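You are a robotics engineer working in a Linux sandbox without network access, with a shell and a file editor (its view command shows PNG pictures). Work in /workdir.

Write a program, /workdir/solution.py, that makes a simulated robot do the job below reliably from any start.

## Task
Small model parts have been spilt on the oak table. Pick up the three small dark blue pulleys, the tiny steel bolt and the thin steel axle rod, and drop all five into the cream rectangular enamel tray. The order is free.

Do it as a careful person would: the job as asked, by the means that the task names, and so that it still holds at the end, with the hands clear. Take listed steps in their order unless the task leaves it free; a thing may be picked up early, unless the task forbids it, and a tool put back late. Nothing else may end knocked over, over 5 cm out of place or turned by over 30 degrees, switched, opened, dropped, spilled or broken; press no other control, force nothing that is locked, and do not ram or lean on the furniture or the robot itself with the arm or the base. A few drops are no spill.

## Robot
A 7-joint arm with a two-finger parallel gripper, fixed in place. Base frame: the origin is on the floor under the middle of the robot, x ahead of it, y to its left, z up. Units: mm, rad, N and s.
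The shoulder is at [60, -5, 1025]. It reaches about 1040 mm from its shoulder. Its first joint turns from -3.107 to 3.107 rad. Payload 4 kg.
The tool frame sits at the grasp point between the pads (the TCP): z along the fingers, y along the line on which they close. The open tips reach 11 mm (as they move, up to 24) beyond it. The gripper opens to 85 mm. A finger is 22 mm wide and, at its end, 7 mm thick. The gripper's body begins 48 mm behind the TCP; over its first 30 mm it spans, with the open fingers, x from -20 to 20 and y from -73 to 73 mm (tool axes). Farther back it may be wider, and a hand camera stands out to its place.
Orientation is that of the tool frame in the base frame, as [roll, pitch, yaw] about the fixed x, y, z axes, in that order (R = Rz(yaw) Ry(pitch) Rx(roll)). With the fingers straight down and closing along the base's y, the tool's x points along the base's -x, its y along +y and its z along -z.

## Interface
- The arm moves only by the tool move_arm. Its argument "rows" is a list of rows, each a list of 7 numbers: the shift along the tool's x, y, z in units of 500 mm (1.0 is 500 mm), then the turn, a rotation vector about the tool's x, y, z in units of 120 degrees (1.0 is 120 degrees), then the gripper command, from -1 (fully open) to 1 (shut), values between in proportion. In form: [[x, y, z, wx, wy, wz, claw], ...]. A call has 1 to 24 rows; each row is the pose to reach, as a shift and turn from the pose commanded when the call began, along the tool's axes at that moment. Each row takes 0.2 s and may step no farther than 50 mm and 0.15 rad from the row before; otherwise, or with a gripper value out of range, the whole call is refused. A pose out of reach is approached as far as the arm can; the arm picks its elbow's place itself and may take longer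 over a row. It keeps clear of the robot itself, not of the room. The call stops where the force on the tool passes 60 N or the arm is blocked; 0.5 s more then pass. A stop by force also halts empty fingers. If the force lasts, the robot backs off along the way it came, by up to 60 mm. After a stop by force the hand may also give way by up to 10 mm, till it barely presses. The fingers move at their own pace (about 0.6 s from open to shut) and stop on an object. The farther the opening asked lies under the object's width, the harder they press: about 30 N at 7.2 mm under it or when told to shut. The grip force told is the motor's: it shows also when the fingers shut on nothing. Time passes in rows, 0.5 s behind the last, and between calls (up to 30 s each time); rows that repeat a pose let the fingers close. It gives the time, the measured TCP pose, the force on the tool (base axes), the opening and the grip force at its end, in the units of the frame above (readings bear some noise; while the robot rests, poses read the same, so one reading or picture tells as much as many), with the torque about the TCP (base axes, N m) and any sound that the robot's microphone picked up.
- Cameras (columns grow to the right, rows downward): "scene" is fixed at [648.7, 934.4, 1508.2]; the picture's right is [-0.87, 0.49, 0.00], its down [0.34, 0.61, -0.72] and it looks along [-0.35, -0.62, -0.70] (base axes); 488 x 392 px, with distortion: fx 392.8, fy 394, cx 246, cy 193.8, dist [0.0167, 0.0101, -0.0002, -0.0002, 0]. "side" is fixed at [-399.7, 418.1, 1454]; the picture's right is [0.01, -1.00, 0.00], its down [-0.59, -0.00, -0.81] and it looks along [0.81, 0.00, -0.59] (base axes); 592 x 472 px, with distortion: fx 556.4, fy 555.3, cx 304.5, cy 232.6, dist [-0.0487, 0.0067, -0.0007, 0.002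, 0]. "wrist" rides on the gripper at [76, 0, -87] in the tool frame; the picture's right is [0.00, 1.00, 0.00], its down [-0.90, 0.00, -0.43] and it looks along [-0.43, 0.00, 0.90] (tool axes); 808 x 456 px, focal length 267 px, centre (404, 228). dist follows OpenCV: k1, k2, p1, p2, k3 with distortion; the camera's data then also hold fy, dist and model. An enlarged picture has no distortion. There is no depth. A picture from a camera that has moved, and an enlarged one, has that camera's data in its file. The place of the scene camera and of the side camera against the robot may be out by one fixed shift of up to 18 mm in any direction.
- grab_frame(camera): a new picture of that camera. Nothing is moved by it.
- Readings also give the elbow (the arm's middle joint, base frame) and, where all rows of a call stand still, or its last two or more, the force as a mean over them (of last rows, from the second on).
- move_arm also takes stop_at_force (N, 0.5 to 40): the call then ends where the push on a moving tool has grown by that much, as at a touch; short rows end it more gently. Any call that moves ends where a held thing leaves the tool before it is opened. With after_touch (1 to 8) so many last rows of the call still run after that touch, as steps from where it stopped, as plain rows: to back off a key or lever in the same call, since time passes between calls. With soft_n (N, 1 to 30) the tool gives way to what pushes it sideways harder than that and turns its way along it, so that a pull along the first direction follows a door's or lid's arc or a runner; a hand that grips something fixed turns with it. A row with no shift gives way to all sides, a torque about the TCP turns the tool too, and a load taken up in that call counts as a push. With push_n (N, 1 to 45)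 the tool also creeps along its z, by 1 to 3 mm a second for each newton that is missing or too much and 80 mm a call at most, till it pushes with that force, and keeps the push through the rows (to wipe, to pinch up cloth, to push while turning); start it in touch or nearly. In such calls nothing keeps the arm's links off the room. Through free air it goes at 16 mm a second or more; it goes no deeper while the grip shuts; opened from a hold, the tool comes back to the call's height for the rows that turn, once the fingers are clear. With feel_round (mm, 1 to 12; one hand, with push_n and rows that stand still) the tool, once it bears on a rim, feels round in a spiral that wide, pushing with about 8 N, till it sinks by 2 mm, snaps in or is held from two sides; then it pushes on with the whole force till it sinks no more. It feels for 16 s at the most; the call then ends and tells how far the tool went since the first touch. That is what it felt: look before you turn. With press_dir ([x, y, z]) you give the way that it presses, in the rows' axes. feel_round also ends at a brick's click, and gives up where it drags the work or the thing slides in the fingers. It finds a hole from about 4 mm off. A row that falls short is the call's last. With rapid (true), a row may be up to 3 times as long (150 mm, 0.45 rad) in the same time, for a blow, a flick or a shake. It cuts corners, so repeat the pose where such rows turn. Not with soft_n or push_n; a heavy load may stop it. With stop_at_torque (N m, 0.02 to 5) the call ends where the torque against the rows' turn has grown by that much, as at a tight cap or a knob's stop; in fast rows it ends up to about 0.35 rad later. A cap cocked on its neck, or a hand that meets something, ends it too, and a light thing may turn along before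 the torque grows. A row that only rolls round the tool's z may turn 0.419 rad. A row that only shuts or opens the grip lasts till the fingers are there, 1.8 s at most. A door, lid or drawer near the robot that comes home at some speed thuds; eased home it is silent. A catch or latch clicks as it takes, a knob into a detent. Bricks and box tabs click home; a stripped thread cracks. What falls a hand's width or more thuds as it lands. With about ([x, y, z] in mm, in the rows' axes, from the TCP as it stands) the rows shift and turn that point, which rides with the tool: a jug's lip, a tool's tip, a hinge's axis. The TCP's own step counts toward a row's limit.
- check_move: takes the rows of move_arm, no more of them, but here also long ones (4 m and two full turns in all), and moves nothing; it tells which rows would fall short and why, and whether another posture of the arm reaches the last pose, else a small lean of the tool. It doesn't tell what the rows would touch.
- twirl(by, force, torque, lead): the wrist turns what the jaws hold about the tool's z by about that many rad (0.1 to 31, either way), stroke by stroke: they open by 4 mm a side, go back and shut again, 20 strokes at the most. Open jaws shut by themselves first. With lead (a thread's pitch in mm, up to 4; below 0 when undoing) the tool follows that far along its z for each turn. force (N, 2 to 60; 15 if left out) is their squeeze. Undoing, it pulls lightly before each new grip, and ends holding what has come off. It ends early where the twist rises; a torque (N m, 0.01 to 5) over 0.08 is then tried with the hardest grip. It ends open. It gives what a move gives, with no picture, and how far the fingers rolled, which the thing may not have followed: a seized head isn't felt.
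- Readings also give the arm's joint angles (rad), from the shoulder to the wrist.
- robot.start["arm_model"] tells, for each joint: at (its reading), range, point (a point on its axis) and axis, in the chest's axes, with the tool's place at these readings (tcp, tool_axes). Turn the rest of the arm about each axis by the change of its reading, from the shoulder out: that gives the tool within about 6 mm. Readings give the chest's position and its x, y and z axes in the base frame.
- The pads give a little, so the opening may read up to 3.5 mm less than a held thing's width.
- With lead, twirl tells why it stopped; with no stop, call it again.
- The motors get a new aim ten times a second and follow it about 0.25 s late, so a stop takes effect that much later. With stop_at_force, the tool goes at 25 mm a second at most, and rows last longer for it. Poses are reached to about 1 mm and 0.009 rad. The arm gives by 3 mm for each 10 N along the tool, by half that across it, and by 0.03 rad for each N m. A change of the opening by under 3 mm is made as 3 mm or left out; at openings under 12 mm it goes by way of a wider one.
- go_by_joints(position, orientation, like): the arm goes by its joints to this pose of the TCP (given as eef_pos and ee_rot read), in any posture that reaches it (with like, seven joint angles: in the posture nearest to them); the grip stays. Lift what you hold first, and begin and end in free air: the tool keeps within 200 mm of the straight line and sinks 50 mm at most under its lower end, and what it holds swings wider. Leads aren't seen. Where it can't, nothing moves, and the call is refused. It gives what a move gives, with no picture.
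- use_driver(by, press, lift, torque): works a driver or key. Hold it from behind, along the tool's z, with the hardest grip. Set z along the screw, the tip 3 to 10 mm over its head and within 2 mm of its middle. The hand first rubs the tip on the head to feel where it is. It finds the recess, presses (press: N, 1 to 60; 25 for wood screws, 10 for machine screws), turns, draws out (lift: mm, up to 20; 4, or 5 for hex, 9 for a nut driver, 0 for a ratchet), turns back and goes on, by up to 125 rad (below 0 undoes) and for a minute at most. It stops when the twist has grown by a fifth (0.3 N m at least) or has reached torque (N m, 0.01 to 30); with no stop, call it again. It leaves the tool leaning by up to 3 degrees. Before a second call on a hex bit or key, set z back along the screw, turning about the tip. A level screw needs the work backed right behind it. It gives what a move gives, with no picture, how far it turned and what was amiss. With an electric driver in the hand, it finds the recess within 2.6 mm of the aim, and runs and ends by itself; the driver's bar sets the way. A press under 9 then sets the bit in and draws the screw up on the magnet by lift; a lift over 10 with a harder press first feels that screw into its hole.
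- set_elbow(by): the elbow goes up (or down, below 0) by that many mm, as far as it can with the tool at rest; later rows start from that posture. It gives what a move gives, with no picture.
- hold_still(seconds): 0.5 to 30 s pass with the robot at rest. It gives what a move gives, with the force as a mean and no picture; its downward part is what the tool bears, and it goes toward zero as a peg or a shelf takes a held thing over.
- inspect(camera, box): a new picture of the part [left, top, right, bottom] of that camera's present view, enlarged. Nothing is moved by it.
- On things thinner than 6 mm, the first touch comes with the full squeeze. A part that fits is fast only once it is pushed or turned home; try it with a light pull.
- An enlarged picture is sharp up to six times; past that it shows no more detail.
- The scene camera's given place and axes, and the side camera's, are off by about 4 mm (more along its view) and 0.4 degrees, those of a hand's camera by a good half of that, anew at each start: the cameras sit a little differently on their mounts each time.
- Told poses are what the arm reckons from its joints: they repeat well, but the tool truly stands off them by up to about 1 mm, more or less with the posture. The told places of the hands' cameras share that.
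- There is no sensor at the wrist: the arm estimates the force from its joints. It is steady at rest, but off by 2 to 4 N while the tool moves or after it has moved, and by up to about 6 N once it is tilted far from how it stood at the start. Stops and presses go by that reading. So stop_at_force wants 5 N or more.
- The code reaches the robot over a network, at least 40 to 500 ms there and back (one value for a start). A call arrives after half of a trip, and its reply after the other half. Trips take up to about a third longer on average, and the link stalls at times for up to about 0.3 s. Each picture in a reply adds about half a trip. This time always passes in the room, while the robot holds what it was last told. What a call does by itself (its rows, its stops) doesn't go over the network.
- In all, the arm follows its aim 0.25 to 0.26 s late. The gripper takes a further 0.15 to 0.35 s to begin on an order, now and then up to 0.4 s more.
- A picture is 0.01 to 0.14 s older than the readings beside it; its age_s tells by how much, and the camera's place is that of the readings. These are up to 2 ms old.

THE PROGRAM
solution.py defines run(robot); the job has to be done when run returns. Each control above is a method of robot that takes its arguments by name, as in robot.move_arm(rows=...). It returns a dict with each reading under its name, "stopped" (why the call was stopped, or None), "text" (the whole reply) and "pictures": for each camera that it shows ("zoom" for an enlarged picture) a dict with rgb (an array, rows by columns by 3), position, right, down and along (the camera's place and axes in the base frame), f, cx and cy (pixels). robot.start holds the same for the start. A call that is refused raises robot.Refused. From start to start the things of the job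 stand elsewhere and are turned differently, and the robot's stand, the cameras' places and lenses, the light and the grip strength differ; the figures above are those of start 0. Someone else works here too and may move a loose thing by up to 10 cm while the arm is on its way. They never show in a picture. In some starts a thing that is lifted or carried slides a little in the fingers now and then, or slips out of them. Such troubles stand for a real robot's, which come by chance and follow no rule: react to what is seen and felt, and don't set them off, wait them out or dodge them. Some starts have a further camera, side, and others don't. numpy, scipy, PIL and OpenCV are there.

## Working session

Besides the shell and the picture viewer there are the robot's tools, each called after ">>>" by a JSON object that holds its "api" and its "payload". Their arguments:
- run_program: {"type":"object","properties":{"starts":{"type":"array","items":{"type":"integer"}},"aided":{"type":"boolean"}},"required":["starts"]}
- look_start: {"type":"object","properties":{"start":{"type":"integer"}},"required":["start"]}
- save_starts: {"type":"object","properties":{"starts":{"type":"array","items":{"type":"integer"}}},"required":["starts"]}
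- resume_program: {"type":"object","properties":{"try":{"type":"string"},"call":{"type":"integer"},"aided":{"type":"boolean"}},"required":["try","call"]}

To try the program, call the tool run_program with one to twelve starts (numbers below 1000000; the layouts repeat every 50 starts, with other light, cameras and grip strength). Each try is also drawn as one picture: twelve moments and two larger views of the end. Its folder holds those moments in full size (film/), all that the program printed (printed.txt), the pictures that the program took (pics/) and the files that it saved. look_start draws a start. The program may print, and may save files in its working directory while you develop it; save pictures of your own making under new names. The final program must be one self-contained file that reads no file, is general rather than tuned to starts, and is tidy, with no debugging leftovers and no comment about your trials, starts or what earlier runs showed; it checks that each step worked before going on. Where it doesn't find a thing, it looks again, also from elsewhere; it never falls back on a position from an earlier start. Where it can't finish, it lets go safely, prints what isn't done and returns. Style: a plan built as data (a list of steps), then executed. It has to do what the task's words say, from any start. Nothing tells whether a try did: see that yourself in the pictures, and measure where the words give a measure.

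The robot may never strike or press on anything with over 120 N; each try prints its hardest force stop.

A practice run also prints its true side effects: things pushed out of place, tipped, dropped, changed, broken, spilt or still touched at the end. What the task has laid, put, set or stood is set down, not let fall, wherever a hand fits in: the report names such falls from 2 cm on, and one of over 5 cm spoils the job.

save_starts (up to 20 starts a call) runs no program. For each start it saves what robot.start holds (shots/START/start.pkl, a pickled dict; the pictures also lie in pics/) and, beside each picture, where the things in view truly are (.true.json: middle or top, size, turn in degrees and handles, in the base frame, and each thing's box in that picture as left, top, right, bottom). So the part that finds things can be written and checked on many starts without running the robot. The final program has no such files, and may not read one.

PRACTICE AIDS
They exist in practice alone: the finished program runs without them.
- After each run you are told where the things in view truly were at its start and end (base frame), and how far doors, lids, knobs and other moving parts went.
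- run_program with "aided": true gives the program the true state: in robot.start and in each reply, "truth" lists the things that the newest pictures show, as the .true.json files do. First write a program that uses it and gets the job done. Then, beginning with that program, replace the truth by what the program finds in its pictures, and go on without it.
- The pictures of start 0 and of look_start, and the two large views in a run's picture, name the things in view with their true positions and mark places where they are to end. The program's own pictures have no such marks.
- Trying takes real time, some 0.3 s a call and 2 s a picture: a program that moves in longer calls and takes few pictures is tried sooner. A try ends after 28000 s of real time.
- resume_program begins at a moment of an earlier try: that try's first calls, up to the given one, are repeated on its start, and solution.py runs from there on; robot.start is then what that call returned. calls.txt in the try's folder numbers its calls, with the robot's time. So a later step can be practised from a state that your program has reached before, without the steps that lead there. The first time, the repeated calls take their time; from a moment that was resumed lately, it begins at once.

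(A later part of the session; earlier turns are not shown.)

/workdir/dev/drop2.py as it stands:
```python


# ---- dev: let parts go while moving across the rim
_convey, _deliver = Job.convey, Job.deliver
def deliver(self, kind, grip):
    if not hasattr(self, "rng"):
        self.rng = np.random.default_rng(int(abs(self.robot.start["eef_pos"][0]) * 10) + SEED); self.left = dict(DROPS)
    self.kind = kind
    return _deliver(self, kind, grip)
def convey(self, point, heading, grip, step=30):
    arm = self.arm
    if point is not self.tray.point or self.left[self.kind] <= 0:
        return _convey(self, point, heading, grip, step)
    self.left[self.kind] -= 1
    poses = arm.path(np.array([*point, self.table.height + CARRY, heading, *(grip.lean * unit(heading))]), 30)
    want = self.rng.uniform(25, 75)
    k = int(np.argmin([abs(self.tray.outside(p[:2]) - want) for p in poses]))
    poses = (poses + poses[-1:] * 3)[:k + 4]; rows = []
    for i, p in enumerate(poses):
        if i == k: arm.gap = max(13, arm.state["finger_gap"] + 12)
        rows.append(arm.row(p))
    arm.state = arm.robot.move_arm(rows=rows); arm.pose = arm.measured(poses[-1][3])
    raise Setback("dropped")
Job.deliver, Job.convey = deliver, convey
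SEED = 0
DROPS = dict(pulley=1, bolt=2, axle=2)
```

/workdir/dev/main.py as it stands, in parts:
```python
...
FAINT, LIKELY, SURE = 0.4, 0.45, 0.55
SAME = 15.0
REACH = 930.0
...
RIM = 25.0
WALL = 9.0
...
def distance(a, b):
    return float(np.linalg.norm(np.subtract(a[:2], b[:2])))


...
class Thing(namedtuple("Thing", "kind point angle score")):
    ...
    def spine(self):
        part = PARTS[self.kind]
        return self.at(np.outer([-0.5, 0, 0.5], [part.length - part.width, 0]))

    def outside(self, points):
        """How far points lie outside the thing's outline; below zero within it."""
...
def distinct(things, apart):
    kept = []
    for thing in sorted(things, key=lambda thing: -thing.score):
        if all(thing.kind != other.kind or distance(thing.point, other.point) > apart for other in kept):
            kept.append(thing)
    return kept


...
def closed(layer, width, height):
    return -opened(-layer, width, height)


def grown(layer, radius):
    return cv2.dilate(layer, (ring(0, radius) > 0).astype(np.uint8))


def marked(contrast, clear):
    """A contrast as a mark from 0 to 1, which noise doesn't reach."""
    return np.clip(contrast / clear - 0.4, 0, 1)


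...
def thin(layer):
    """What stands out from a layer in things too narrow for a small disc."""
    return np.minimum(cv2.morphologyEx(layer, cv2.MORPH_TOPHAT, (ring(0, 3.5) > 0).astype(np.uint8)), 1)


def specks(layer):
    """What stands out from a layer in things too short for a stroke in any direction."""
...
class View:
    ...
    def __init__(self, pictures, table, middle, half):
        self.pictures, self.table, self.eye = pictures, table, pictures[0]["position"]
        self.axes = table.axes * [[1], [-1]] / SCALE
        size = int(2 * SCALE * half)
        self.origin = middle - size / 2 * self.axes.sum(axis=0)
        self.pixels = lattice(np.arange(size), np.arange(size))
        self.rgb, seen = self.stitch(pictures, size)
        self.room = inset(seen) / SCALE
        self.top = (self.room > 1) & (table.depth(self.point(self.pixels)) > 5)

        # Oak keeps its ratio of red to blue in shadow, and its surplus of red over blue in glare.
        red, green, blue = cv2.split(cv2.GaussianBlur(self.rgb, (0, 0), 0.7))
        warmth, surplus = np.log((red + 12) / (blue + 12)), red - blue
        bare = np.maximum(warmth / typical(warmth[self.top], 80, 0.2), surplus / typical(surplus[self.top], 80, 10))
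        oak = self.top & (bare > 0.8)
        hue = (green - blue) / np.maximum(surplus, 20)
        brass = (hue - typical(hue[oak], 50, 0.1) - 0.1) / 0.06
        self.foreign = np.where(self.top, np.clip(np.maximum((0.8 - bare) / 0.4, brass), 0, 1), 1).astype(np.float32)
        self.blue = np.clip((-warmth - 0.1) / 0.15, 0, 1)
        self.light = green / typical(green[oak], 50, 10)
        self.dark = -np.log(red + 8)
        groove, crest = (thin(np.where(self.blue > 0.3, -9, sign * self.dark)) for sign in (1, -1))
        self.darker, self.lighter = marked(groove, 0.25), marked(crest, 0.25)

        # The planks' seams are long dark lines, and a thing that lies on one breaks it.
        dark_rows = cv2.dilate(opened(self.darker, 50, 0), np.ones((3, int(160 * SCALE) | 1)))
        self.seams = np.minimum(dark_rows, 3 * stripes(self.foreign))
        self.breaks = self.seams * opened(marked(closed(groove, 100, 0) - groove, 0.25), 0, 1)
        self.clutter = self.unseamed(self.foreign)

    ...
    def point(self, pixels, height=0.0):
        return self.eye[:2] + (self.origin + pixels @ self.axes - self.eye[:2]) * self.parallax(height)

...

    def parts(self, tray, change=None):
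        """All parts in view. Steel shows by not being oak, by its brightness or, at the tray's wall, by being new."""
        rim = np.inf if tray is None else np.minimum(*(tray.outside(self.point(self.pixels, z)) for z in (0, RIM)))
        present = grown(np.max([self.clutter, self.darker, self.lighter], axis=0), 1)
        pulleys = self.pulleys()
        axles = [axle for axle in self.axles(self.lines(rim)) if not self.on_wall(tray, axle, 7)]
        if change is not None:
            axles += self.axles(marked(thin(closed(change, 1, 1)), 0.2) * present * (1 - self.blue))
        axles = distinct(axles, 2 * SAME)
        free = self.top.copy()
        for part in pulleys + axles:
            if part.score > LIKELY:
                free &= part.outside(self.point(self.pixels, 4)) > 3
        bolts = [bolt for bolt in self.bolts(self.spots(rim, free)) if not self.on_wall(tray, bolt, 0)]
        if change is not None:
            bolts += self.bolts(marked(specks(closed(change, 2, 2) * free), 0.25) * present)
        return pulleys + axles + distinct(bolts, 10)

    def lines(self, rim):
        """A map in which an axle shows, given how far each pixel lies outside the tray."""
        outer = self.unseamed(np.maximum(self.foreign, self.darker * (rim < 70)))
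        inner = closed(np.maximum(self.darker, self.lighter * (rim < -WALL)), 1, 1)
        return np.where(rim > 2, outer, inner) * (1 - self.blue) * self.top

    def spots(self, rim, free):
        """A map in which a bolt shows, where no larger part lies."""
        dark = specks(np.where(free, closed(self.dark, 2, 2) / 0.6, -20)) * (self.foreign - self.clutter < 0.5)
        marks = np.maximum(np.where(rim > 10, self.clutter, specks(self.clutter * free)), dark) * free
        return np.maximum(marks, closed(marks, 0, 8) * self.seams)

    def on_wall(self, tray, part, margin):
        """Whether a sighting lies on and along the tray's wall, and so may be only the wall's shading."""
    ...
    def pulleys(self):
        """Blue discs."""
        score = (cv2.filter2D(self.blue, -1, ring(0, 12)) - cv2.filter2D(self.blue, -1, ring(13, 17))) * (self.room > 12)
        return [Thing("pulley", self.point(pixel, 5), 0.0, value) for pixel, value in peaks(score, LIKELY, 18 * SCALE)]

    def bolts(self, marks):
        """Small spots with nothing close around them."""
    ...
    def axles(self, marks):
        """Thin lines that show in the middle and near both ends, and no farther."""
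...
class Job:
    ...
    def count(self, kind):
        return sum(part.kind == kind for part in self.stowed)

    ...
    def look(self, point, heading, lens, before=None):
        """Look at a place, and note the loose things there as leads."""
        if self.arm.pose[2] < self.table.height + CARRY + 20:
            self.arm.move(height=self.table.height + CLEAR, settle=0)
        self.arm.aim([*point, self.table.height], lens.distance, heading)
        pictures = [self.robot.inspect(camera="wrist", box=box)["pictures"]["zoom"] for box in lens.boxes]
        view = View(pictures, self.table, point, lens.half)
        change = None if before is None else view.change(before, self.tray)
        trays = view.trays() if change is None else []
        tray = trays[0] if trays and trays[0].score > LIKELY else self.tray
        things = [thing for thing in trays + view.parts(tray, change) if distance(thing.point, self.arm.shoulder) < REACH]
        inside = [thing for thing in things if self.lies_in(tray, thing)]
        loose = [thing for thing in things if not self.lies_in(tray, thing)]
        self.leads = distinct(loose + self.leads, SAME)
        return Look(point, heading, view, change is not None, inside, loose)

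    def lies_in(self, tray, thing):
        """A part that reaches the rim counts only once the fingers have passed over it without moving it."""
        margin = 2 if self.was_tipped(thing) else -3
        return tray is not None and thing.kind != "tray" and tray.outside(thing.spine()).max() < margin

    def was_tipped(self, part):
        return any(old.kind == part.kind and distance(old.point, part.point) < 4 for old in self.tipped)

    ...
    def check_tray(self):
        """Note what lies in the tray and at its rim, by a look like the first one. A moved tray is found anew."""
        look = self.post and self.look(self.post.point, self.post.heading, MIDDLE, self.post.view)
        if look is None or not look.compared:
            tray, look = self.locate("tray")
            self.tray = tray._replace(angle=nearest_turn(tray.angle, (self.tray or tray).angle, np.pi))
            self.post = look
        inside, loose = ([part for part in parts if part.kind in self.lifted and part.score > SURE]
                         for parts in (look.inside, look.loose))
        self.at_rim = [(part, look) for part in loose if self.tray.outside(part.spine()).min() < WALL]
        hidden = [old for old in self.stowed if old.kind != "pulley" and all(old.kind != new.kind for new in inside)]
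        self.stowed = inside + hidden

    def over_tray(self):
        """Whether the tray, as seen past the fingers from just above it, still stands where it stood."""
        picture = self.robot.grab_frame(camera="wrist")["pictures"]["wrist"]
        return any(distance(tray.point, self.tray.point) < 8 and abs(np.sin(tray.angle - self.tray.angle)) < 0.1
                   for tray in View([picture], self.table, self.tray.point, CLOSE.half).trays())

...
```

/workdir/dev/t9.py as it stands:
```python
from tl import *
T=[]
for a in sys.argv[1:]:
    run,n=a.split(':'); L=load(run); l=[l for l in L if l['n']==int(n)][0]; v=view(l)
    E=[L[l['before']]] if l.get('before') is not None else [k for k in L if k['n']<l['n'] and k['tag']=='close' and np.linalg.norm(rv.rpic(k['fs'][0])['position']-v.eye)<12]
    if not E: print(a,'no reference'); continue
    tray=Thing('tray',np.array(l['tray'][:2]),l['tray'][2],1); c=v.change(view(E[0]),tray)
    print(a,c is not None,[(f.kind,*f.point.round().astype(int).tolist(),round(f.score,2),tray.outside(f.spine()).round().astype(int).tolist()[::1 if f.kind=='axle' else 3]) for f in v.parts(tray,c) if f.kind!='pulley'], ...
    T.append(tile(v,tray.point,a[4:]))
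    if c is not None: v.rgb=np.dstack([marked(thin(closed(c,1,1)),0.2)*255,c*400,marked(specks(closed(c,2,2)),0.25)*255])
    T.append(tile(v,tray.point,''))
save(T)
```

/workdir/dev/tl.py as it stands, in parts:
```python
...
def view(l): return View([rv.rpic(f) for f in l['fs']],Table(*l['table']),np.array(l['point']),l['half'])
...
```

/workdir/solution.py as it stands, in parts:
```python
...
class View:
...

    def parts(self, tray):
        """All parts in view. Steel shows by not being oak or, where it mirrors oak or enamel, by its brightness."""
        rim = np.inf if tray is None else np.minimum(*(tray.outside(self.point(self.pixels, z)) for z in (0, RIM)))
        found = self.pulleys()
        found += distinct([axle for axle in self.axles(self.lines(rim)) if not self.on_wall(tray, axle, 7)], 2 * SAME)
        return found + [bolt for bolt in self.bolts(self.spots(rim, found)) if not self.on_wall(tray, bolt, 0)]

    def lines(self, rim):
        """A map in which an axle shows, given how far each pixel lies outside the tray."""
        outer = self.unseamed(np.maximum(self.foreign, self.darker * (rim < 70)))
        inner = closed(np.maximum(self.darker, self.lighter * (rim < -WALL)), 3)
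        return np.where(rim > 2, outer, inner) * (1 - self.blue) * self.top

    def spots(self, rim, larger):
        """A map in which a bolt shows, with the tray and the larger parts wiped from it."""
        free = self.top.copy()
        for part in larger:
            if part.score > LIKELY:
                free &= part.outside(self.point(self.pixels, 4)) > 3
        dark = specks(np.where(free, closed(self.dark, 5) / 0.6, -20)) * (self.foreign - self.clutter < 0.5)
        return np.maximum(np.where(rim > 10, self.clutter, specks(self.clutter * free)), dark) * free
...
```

```bash
cd /workdir && python3 - <<'E'
s=open('dev/main.py').read()
def rep(a,b):
    global s
    assert s.count(a)==1,(a,s.count(a)); s=s.replace(a,b)
def between(a,b,new):
    global s
    i=s.index(a); j=s.index(b,i); s=s[:i]+new+s[j:]
between('''    def parts(self, tray, change=None):''','''    def lines(self, rim):''','''    def parts(self, tray):
        """All parts in view. Steel shows by not being oak or, where it mirrors oak or enamel, by its brightness."""
        rim = np.inf if tray is None else np.minimum(*(tray.outside(self.point(self.pixels, z)) for z in (0, RIM)))
        found = self.pulleys()
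        found += distinct([axle for axle in self.axles(self.lines(rim)) if not self.on_wall(tray, axle, 7)], 2 * SAME)
        return found + [bolt for bolt in self.bolts(self.spots(rim, self.free(found))) if not self.on_wall(tray, bolt, 0)]

    def new_parts(self, change):
        """The pulleys, and the steel that has come since an earlier view, which shows even against the tray's wall."""
        present = grown(np.max([self.clutter, self.darker, self.lighter], axis=0), 1)
        found = self.pulleys()
        found += distinct(self.axles(marked(thin(closed(change, 1, 1))) * present * (1 - self.blue)), 2 * SAME)
        return found + list(self.bolts(marked(specks(closed(change, 2, 2) * self.free(found))) * present))

    def free(self, parts):
        """The top, where none of these parts lies."""
        covered = [part.outside(self.point(self.pixels, 4)) < 3 for part in parts if part.score > LIKELY]
        return self.top & ~np.any(covered, axis=0)

''')
rep('''def marked(contrast, clear):
    """A contrast as a mark from 0 to 1, which noise doesn't reach."""
    return np.clip(contrast / clear - 0.4, 0, 1)''','''def marked(contrast):
    """A contrast as a mark from 0 to 1, which noise doesn't reach."""
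    return np.clip(4 * contrast - 0.4, 0, 1)''')
rep("marked(groove, 0.25), marked(crest, 0.25)","marked(groove), marked(crest)")
rep("- groove, 0.25), 0, 1)","- groove), 0, 1)")
rep('''        things = [thing for thing in trays + view.parts(tray, change) if distance(thing.point, self.arm.shoulder) < REACH]
''','''        things = trays + view.parts(tray) if change is None else view.new_parts(change)
        things = [thing for thing in things if distance(thing.point, self.arm.shoulder) < REACH]
''')
between('''    def lies_in(self''','''    def was_tipped''','''    def lies_in(self, tray, thing):
        """A part that reaches the rim with one end counts only once the fingers have passed over it in vain."""
        if tray is None or thing.kind == "tray":
            return False
        return tray.outside(thing.point) < -3 and tray.outside(thing.spine()).max() < (3 if self.was_tipped(thing) else -3)

''')
between('''        inside, loose = ([part''','''    def over_tray(self):''','''        least = FAINT if look.compared else SURE
        inside, loose = ([part for part in parts if part.kind in self.lifted and part.score > least]
                         for parts in (look.inside, look.loose))
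        self.at_rim = [(part, look) for part in loose if self.tray.outside(part.spine()).min() < WALL]
        inside += [old for old in self.stowed if old.kind != "pulley" and all(old.kind != new.kind for new in inside)]
        if len(inside) > len(self.stowed):
            self.post = look
        self.stowed = inside

''')
open('dev/main.py','w').write(s)
E
sed -i 's/for f in v.parts(tray,c) if/for f in (v.parts(tray) if c is None else v.new_parts(c)) if/; s/,0.2)\*255/)*255/; s/,0.25)\*255/)*255/' dev/t9.py
python3 dev/t9.py 018_start51:159 018_start53:272 018_start57:142 018_start58:196; cat dev/main.py dev/drop2.py dev/aid.py dev/log.py > solution.py; python3 -m py_compile solution.py && echo ok; cat dev/aid.py | tail -14
```

```text
018_start51:159 True [('bolt', 492, 322, 0.78, [-9])] | truth [[493.0, 324.0, 767.0], [563.0, 253.0, 762.0]]
018_start53:272 True [('axle', 483, 430, 0.56, [-5, -5, -6]), ('bolt', 476, 444, 0.78, [-19])] | truth [[476.0, 442.0, 768.0], [480.0, 429.0, 766.0]]
018_start57:142 True [('axle', 336, 486, 0.86, [1, 2, 17]), ('bolt', 306, 510, 1.0, [-26])] | truth [[308.0, 507.0, 768.0], [339.0, 482.0, 762.0]]
018_start58:196 True [('axle', 535, 384, 0.54, [33, 1, -7]), ('bolt', 472, 405, 0.99, [-36]), ('bolt', 531, 401, 0.67, [-8]), ('bolt', 482, 378, 0.56, [-7])] | truth [[475.0, 409.0, 768.0], [522.0, 390.0, 780.0]]
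ok
            if name == "inspect":
                for t in r.get("truth", []): LAST[(t["name"], round(t["centre"][0]), round(t["centre"][1]))] = t
            return r
        return call
def look(self, point, heading, lens, before=None):
    if not isinstance(self.robot, Spy): self.robot = Spy(self.robot)
    LAST.clear()
    r = _look(self, point, heading, lens, before)
    RECORD.append(dict(point=[float(x) for x in point], half=lens.half, before=next((i for i, v in VIEWS if v is before), None), table=[float(x) for x in self.table], truth=list(LAST.values()),
                       tray=None if self.tray is None else [*map(float, self.tray.point), float(self.tray.angle)]))
    VIEWS[:] = [x for x in VIEWS if self.post and x[1] is self.post.view] + [(len(RECORD) - 1, r.view)]
    json.dump(RECORD, open("looks.json", "w"))
    return r
Job.look = look
```

>>> {"api": "run_program", "payload": {"starts": [51,52,53,56,57,58], "aided": true}}

```text
start 51: the program ran to its end; ended at 353 s after 170 calls; force stops 0; side effects: tray was pushed out of place; picture: runs/019_start51/film.png
truly, at the start (base frame, mm): small blue pulley middle [374.0, 523.0, 765.0], turned 83.0 degrees; enamel parts tray middle [432.0, 277.0, 772.0], turned 67.0 degrees; small blue pulley middle [717.0, 89.0, 765.0], turned -121.0 degrees; small blue pulley middle [198.0, 477.0, 765.0], turned -79.0 degrees; medium steel axle middle [563.0, 253.0, 762.0], turned 125.0 degrees; brass flywheel middle [541.0, 513.0, 764.0], turned -45.0 degrees; medium perforated strip middle [611.0, 400.0, 761.0], turned -41.0 degrees; grease brush middle [482.0, 626.0, 765.0], turned -37.0 degrees
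truly, at the end (base frame, mm): small blue pulley middle [455.0, 387.0, 769.0], turned 87.0 degrees; enamel parts tray middle [446.0, 345.0, 772.0], turned 65.0 degrees; small blue pulley middle [417.0, 306.0, 769.0], turned -39.0 degrees; small blue pulley middle [413.0, 359.0, 769.0], turned -96.0 degrees; small steel bolt middle [498.0, 315.0, 764.0], turned 66.0 degrees; medium steel axle middle [467.0, 331.0, 766.0], turned 155.0 degrees; medium perforated strip middle [611.0, 400.0, 761.0], turned -41.0 degrees; brass flywheel middle [541.0, 513.0, 764.0], turned -45.0 degrees; knurled brush cap middle [772.0, 338.0, 814.0], turned -45.0 degrees; tie-on ticket middle [614.0, 513.0, 760.0], turned 160.0 degrees; electric motor shaft middle [771.0, 337.0, 792.0], turned to 0.0 degrees (shut 0.0, open 360.0); red thread middle [699.0, 486.0, 763.0]; electric motor middle [800.0, 327.0, 792.0], turned -45.0 degrees; electric motor reversing lever middle [828.0, 293.0, 799.0], turned to 0.0 degrees (shut 0.0, open 28.0); red motor reversing lever middle [787.0, 501.0, 837.0], turned to -0.0 degrees (shut 0.0, open 16.0); grease brush middle [482.0, 626.0, 765.0], turned -37.0 degrees
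truly, parts that move: electric motor shaft turns from 0 (shut) to 360 (open) degrees: 0 at the start, 0 to 0 on the way, 0 at the end; electric motor reversing lever turns from 0 (shut) to 28 (open) degrees: 0 at the start, 0 to 0 on the way, 0 at the end; nickel motor reversing lever turns from 0 (shut) to 24 (open) degrees: -0 at the start, -0 to -0 on the way, -0 at the end; red motor reversing lever turns from 0 (shut) to 16 (open) degrees: -0 at the start, -0 to -0 on the way, -0 at the end; brown motor brake lever turns from 0 (shut) to 20 (open) degrees: -0 at the start, -0 to -0 on the way, -0 at the end; red motor brake lever turns from 0 (shut) to 14 (open) degrees: -0 at the start, -0 to -0 on the way, -0 at the end; nickel motor brake lever turns from 0 (shut) to 20 (open) degrees: -0 at the start, -0 to -0 on the way, -0 at the end; crackle black clockwork motor drive shaft turns from 0 (shut) to 360 (open) degrees: 0 at the start, 0 to 0 on the way, 0 at the end
axle: dropped
axle: dropped
bolt: dropped
bolt: dropped
put the bolt into the tray: no room can be made beside the bolt
pulley: dropped
put the bolt into the tray: no room can be made beside the bolt
Not done: put the bolt into the tray

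start 52: the program ran to its end; ended at 933 s after 417 calls; force stops 0; side effects: none; picture: runs/019_start52/film.png
truly, at the start (base frame, mm): small blue pulley middle [467.0, 603.0, 765.0], turned 130.0 degrees; enamel parts tray middle [527.0, 352.0, 772.0], turned 143.0 degrees; small blue pulley middle [556.0, 229.0, 765.0], turned 45.0 degrees; small blue pulley middle [334.0, 495.0, 765.0], turned 62.0 degrees; medium steel axle middle [810.0, 234.0, 762.0], turned -142.0 degrees
truly, at the end (base frame, mm): small blue pulley middle [553.0, 346.0, 769.0], turned 31.0 degrees; enamel parts tray middle [506.0, 368.0, 772.0], turned 143.0 degrees; small blue pulley middle [478.0, 402.0, 769.0], turned -67.0 degrees; small blue pulley middle [504.0, 385.0, 769.0], turned -17.0 degrees; small steel bolt middle [506.0, 357.0, 768.0], turned -55.0 degrees; medium steel axle middle [526.0, 349.0, 766.0], turned -131.0 degrees; medium perforated strip middle [647.0, 506.0, 761.0], turned -41.0 degrees; brass flywheel middle [576.0, 619.0, 764.0], turned -45.0 degrees; knurled brush cap middle [807.0, 444.0, 814.0], turned -45.0 degrees; electric motor shaft middle [806.0, 443.0, 792.0], turned to 0.0 degrees (shut 0.0, open 360.0); tie-on ticket middle [650.0, 619.0, 760.0], turned 160.0 degrees; electric motor middle [835.0, 433.0, 792.0], turned -45.0 degrees; red thread middle [734.0, 592.0, 763.0]; electric motor reversing lever middle [863.0, 399.0, 799.0], turned to 0.0 degrees (shut 0.0, open 28.0)
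truly, parts that move: electric motor shaft turns from 0 (shut) to 360 (open) degrees: 0 at the start, 0 to 0 on the way, 0 at the end; electric motor reversing lever turns from 0 (shut) to 28 (open) degrees: 0 at the start, 0 to 0 on the way, 0 at the end; nickel motor reversing lever turns from 0 (shut) to 24 (open) degrees: -0 at the start, -0 to -0 on the way, -0 at the end; nickel motor brake lever turns from 0 (shut) to 20 (open) degrees: -0 at the start, -0 to -0 on the way, -0 at the end; crackle black clockwork motor winding square turns from 0 (shut) to -360 (open) degrees: 0 at the start, 0 to 0 on the way, 0 at the end; smooth black clockwork motor winding square turns from 0 (shut) to -360 (open) degrees: 0 at the start, 0 to 0 on the way, 0 at the end; smooth black clockwork motor drive shaft turns from 0 (shut) to 360 (open) degrees: 0 at the start, 0 to 0 on the way, 0 at the end; crackle black clockwork motor drive shaft turns from 0 (shut) to 360 (open) degrees: 0 at the start, 0 to 0 on the way, 0 at the end
put the axle into the tray: no axle was found
bolt: dropped
pulley: the part slipped from the fingers
pulley: dropped
axle: dropped
All five parts are seen lying in the tray.

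start 53: the program ran to its end; ended at 361 s after 158 calls; force stops 0; side effects: none; picture: runs/019_start53/film.png
truly, at the start (base frame, mm): small blue pulley middle [257.0, 513.0, 765.0], turned -129.0 degrees; enamel parts tray middle [443.0, 453.0, 772.0], turned 55.0 degrees; small blue pulley middle [581.0, 335.0, 765.0], turned -132.0 degrees; small blue pulley middle [277.0, 706.0, 765.0], turned -43.0 degrees; medium steel axle middle [754.0, 293.0, 762.0], turned 105.0 degrees
truly, at the end (base frame, mm): small blue pulley middle [378.0, 446.0, 769.0], turned -110.0 degrees; enamel parts tray middle [412.0, 474.0, 772.0], turned 55.0 degrees; small blue pulley middle [395.0, 470.0, 769.0], turned -105.0 degrees; small blue pulley middle [394.0, 517.0, 775.0], turned -127.0 degrees; small steel bolt middle [463.0, 451.0, 764.0], turned 56.0 degrees; medium steel axle middle [430.0, 461.0, 766.0], turned 145.0 degrees; medium perforated strip middle [647.0, 506.0, 761.0], turned -41.0 degrees; brass flywheel middle [576.0, 619.0, 764.0], turned -45.0 degrees; tie-on ticket middle [650.0, 619.0, 760.0], turned 160.0 degrees; grease brush middle [518.0, 732.0, 765.0], turned -37.0 degrees; knurled brush cap middle [808.0, 444.0, 814.0], turned -45.0 degrees; red thread middle [734.0, 592.0, 763.0]; electric motor shaft middle [806.0, 443.0, 792.0], turned to 0.0 degrees (shut 0.0, open 360.0)
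truly, parts that move: electric motor shaft turns from 0 (shut) to 360 (open) degrees: 0 at the start, 0 to 0 on the way, 0 at the end; nickel motor reversing lever turns from 0 (shut) to 24 (open) degrees: -0 at the start, -0 to -0 on the way, -0 at the end; nickel motor brake lever turns from 0 (shut) to 20 (open) degrees: -0 at the start, -0 to -0 on the way, -0 at the end; brown motor brake lever turns from 0 (shut) to 20 (open) degrees: -0 at the start, -0 to -0 on the way, -0 at the end; red motor brake lever turns from 0 (shut) to 14 (open) degrees: -0 at the start, -0 to -0 on the way, -0 at the end; red motor reversing lever turns from 0 (shut) to 16 (open) degrees: -0 at the start, -0 to -0 on the way, -0 at the end
axle: dropped
axle: dropped
bolt: dropped
put the bolt into the tray: no room can be made beside the bolt
pulley: dropped
put the bolt into the tray: no room can be made beside the bolt
Not done: put the bolt into the tray

start 56: the program ran to its end; ended at 422 s after 196 calls; force stops 0; side effects: none; picture: runs/019_start56/film.png
truly, at the start (base frame, mm): small blue pulley middle [292.0, 653.0, 765.0], turned -146.0 degrees; enamel parts tray middle [499.0, 464.0, 772.0], turned -137.0 degrees; small blue pulley middle [674.0, 172.0, 765.0], turned -103.0 degrees; small blue pulley middle [517.0, 355.0, 765.0], turned 101.0 degrees; small steel bolt middle [692.0, 94.0, 764.0], turned -148.0 degrees; medium steel axle middle [693.0, 273.0, 762.0], turned -132.0 degrees
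truly, at the end (base frame, mm): small blue pulley middle [452.0, 505.0, 769.0], turned -115.0 degrees; enamel parts tray middle [472.0, 493.0, 772.0], turned -137.0 degrees; small blue pulley middle [429.0, 472.0, 769.0], turned -74.0 degrees; small blue pulley middle [473.0, 513.0, 774.0], turned 117.0 degrees; small steel bolt middle [493.0, 532.0, 768.0], turned 138.0 degrees; medium steel axle middle [483.0, 476.0, 766.0], turned -47.0 degrees; brass flywheel middle [611.0, 584.0, 764.0], turned -45.0 degrees; medium perforated strip middle [682.0, 470.0, 761.0], turned -41.0 degrees; tie-on ticket middle [685.0, 584.0, 760.0], turned 160.0 degrees; grease brush middle [553.0, 697.0, 765.0], turned -37.0 degrees; red thread middle [770.0, 557.0, 763.0]; grease tin lid middle [608.0, 764.0, 779.0], turned -45.0 degrees; grease tin middle [608.0, 764.0, 771.0], turned -45.0 degrees; knurled brush cap middle [843.0, 409.0, 814.0], turned -45.0 degrees; electric motor shaft middle [842.0, 408.0, 792.0], turned to 0.0 degrees (shut 0.0, open 360.0); red motor reversing lever middle [857.0, 572.0, 837.0], turned to -0.0 degrees (shut 0.0, open 16.0)
truly, parts that move: electric motor shaft turns from 0 (shut) to 360 (open) degrees: 0 at the start, 0 to 0 on the way, 0 at the end; electric motor reversing lever turns from 0 (shut) to 28 (open) degrees: 0 at the start, 0 to 0 on the way, 0 at the end; red motor reversing lever turns from 0 (shut) to 16 (open) degrees: -0 at the start, -0 to -0 on the way, -0 at the end; red motor brake lever turns from 0 (shut) to 14 (open) degrees: -0 at the start, -0 to -0 on the way, -0 at the end; brown motor brake lever turns from 0 (shut) to 20 (open) degrees: -0 at the start, -0 to -0 on the way, -0 at the end; nickel motor brake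 lever turns from 0 (shut) to 20 (open) degrees: -0 at the start, -0 to -0 on the way, -0 at the end
axle: the fingers did not close on the axle
axle: dropped
axle: dropped
axle: the part slipped from the fingers
bolt: dropped
bolt: dropped
pulley: dropped
All five parts are seen lying in the tray.

start 57: the program ran to its end; ended at 344 s after 161 calls; force stops 0; side effects: none; picture: runs/019_start57/film.png
truly, at the start (base frame, mm): small blue pulley middle [145.0, 498.0, 765.0], turned 71.0 degrees; enamel parts tray middle [281.0, 527.0, 772.0], turned -86.0 degrees; small blue pulley middle [580.0, 165.0, 765.0], turned -5.0 degrees; small blue pulley middle [274.0, 369.0, 765.0], turned 26.0 degrees; small steel bolt middle [473.0, 337.0, 764.0], turned 38.0 degrees; medium steel axle middle [587.0, 276.0, 762.0], turned 22.0 degrees; knurled brush cap middle [701.0, 409.0, 814.0], turned -45.0 degrees; electric motor shaft middle [700.0, 408.0, 792.0], turned to 0.0 degrees (shut 0.0, open 360.0); medium perforated strip middle [541.0, 470.0, 761.0], turned -41.0 degrees; electric motor reversing lever middle [757.0, 363.0, 799.0], turned to 0.0 degrees (shut 0.0, open 28.0); electric motor middle [729.0, 397.0, 792.0], turned -45.0 degrees; outer terminal nut middle [755.0, 357.0, 774.0], turned to -0.0 degrees (shut 0.0, open 360.0)
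truly, at the end (base frame, mm): small blue pulley middle [240.0, 547.0, 769.0], turned 118.0 degrees; enamel parts tray middle [255.0, 524.0, 772.0], turned -85.0 degrees; small blue pulley middle [239.0, 574.0, 769.0], turned 54.0 degrees; small blue pulley middle [243.0, 514.0, 769.0], turned 73.0 degrees; small steel bolt middle [289.0, 498.0, 768.0], turned 90.0 degrees; medium steel axle middle [276.0, 532.0, 766.0], turned -175.0 degrees; grease brush middle [411.0, 696.0, 765.0], turned -37.0 degrees; brass flywheel middle [470.0, 584.0, 764.0], turned -45.0 degrees; hard felt polishing block middle [332.0, 813.0, 771.0], turned -30.0 degrees; sponge middle [240.0, 863.0, 776.0]; medium perforated strip middle [541.0, 470.0, 761.0], turned -41.0 degrees; grease tin lid middle [466.0, 764.0, 779.0], turned -45.0 degrees; tie-on ticket middle [544.0, 584.0, 760.0], turned 160.0 degrees; grease tin middle [466.0, 764.0, 771.0], turned -45.0 degrees
truly, parts that move: electric motor shaft turns from 0 (shut) to 360 (open) degrees: 0 at the start, 0 to 0 on the way, 0 at the end; electric motor reversing lever turns from 0 (shut) to 28 (open) degrees: 0 at the start, 0 to 0 on the way, 0 at the end; outer terminal nut turns from 0 (shut) to 360 (open) degrees: -0 at the start, -0 to -0 on the way, -0 at the end; red motor reversing lever turns from 0 (shut) to 16 (open) degrees: -0 at the start, -0 to -0 on the way, -0 at the end; brown motor brake lever turns from 0 (shut) to 20 (open) degrees: -0 at the start, -0 to -0 on the way, -0 at the end; nickel motor brake lever turns from 0 (shut) to 20 (open) degrees: -0 at the start, -0 to -0 on the way, -0 at the end; red motor brake lever turns from 0 (shut) to 14 (open) degrees: -0 at the start, -0 to -0 on the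 way, -0 at the end
axle: dropped
axle: dropped
bolt: dropped
pulley: the fingers did not close on the pulley
pulley: dropped
All five parts are seen lying in the tray.

start 58: the program ran to its end; ended at 333 s after 161 calls; force stops 0; side effects: none; picture: runs/019_start58/film.png
truly, at the start (base frame, mm): small blue pulley middle [239.0, 644.0, 765.0], turned -74.0 degrees; enamel parts tray middle [467.0, 396.0, 772.0], turned 15.0 degrees; small blue pulley middle [513.0, 279.0, 765.0], turned 17.0 degrees; small blue pulley middle [313.0, 500.0, 765.0], turned -176.0 degrees; medium steel axle middle [779.0, 279.0, 762.0], turned 100.0 degrees; medium perforated strip middle [611.0, 541.0, 761.0], turned -41.0 degrees; knurled brush cap middle [772.0, 480.0, 814.0], turned -45.0 degrees
truly, at the end (base frame, mm): small blue pulley middle [507.0, 425.0, 769.0], turned -138.0 degrees; enamel parts tray middle [465.0, 403.0, 772.0], turned 15.0 degrees; small blue pulley middle [478.0, 416.0, 769.0], turned -7.0 degrees; small blue pulley middle [451.0, 419.0, 769.0], turned 129.0 degrees; small steel bolt middle [523.0, 355.0, 764.0], turned 179.0 degrees; medium steel axle middle [500.0, 374.0, 766.0], turned -68.0 degrees; medium perforated strip middle [611.0, 541.0, 761.0], turned -41.0 degrees; knurled brush cap middle [772.0, 480.0, 814.0], turned -45.0 degrees; electric motor shaft middle [771.0, 479.0, 792.0], turned to 0.0 degrees (shut 0.0, open 360.0); electric motor middle [800.0, 468.0, 792.0], turned -45.0 degrees; electric motor reversing lever middle [828.0, 434.0, 799.0], turned to 0.0 degrees (shut 0.0, open 28.0); brass flywheel middle [541.0, 654.0, 764.0], turned -45.0 degrees; tie-on ticket middle [614.0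, 654.0, 760.0], turned 160.0 degrees
truly, parts that move: electric motor shaft turns from 0 (shut) to 360 (open) degrees: 0 at the start, 0 to 0 on the way, 0 at the end; electric motor reversing lever turns from 0 (shut) to 28 (open) degrees: 0 at the start, 0 to 0 on the way, 0 at the end; nickel motor reversing lever turns from 0 (shut) to 24 (open) degrees: -0 at the start, -0 to -0 on the way, -0 at the end; nickel motor brake lever turns from 0 (shut) to 20 (open) degrees: -0 at the start, -0 to -0 on the way, -0 at the end; brown motor brake lever turns from 0 (shut) to 20 (open) degrees: -0 at the start, -0 to -0 on the way, -0 at the end; red motor brake lever turns from 0 (shut) to 14 (open) degrees: -0 at the start, -0 to -0 on the way, -0 at the end; red motor reversing lever turns from 0 (shut) to 16 (open) degrees: -0 at the start, -0 to -0 on the way, -0 at the end; crackle black clockwork motor drive shaft turns from 0 (shut) to 360 (open) degrees: 0 at the start, 0 to 0 on the way, 0 at the end
axle: dropped
bolt: dropped
bolt: the fingers did not get down for a push
put the bolt into the tray: no room can be made beside the bolt
pulley: dropped
bolt: dropped
put the bolt into the tray: no room can be made beside the bolt
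Not done: put the bolt into the tray
```

```bash
cd /workdir && cat > dev/lg.sh <<'E'
#!/bin/bash
grep "^#" /workdir/runs/$1/log.txt | sed -e "s/('pulley[^)]*),* *//g" -e "s/('tray', /(T /g" -e "s/'//g" -e 's/\.0,/,/g' | grep -v -e check_tray -e "let_go 8" | tr -s ' ' | cut -c3-${2:-150}
E
chmod +x dev/lg.sh; dev/lg.sh 019_start51 | sed -n 5,42p; echo; dev/lg.sh 019_start52 | head -14
```

```text
look 19 [436. 278.] 330 [(T 433, 275, 0.84)] 
look 21 [565. 253.] 235 [(axle, 564, 254, 0.88)] 
pick [axle, [563.63, 254.16], -2.53, 0.88] [[563.63, 254.16], 0.61, 0, 0]
deliver axle [[563.63, 254.16], 0.61, 0, 0]
let_go 1
look 31 [436. 278.] 330 [(T 476, 328, 1.09)] 
look 33 [476. 328.] 330 [(T 476, 328, 1.1)] 
look 35 [518. 261.] 235 [(T 478, 333, 0.59), (axle, 541, 257, 0.89)] 
look 37 [541. 257.] 235 [(T 478, 331, 0.5), (axle, 541, 256, 0.91)] 
pick [axle, [541.38, 256.28], -2.43, 0.91] [[541.38, 256.28], 0.71, 0, 0]
deliver axle [[541.38, 256.28], 0.71, 0, 0]
let_go 1
look 47 [476. 328.] 330 [(axle, 522, 271, 0.84)] cmp
tip_in [axle, [521.79, 271.34], -2.3, 0.84]
look 55 [476. 328.] 330 [(axle, 522, 271, 0.84)] cmp
make_room [axle, [521.9, 271.23], -2.3, 0.84]
look 63 [450. 339.] 330 [(T 454, 339, 1.09)] 
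look 65 [516. 283.] 235 [(T 455, 343, 0.56), (axle, 522, 275, 0.97), (bolt, 490, 262, 0.43)] 
pick [axle, [522.12, 275.42], -2.31, 0.97] [[522.12, 275.42], 0.83, 0, 0]
deliver axle [[522.12, 275.42], 0.83, 0, 0]
look 79 [450. 339.] 330 [(axle, 473, 325, 0.58)] cmp
look 81 [754. 184.] 235 [(bolt, 754, 184, 0.93)] 
pick [bolt, [753.59, 183.95], 0, 0.93] [[753.59, 183.95], 0.26, 0, 0.0]
deliver bolt [[753.59, 183.95], 0.26, 0, 0.0]
let_go 1
look 93 [450. 339.] 330 [(bolt, 505, 309, 0.93)] cmp
make_room [bolt, [505.04, 308.76], 0, 0.93]
look 101 [443. 344.] 330 [(axle, 467, 330, 0.93), (T 446, 342, 1.1), (bolt, 505, 309, 0.91)] 
look 103 [508. 311.] 235 [(axle, 467, 333, 0.79), (T 447, 343, 0.65), (bolt, 507, 312, 0.89)] 
pick [bolt, [506.65, 312.14], 0, 0.89] [[511.18, 310.02], -0.44, 0, 5.0]
deliver bolt [[511.18, 310.02], -0.44, 0, 5.0]
let_go 1
look 113 [443. 344.] 330 [(bolt, 497, 312, 0.68)] cmp
make_room [bolt, [496.93, 311.97], 0, 0.68]
let_go 1
look 116 [201. 476.] 235 [] 
pick [pulley, [198.46, 478.65], 0, 0.91] [[198.46, 478.65], 1.29, 0, 0.0]
deliver pulley [[198.46, 478.65], 1.29, 0, 0.0]

look 8 [182. 799.] 450 [(bolt, 341, 769, 0.62), (bolt, 295, 815, 0.57), (bolt, 328, 782, 0.37)] 
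look 11 [408. 572.] 450 [(bolt, 472, 415, 0.46)] 
look 14 [634. 346.] 450 [(T 525, 351, 1.16), (bolt, 578, 202, 0.81)] 
look 17 [860. 119.] 450 [(axle, 808, 233, 0.82), (bolt, 866, 244, 0.37)] 
look 19 [525. 351.] 330 [(T 526, 351, 1.11), (bolt, 579, 202, 0.93)] 
look 21 [808. 233.] 235 [(axle, 810, 234, 0.75), (bolt, 839, 279, 0.41)] 
rake [axle, [810.4, 234.42], -0.91, 0.75]
look 30 [779. 210.] 235 [] 
look 33 [779. 210.] 450 [(axle, 889, 253, 0.84), (bolt, 579, 202, 0.96)] 
look 35 [889. 253.] 235 [(axle, 891, 255, 0.64), (bolt, 868, 246, 0.37)] 
rake [axle, [891.21, 255.24], -0.91, 0.64]
look 45 [792. 179.] 235 [(axle, 870, 238, 0.59)] 
look 47 [870. 238.] 235 [(axle, 870, 238, 0.46)] 
look 50 [870. 238.] 450 [(axle, 867, 237, 0.67)] 
```

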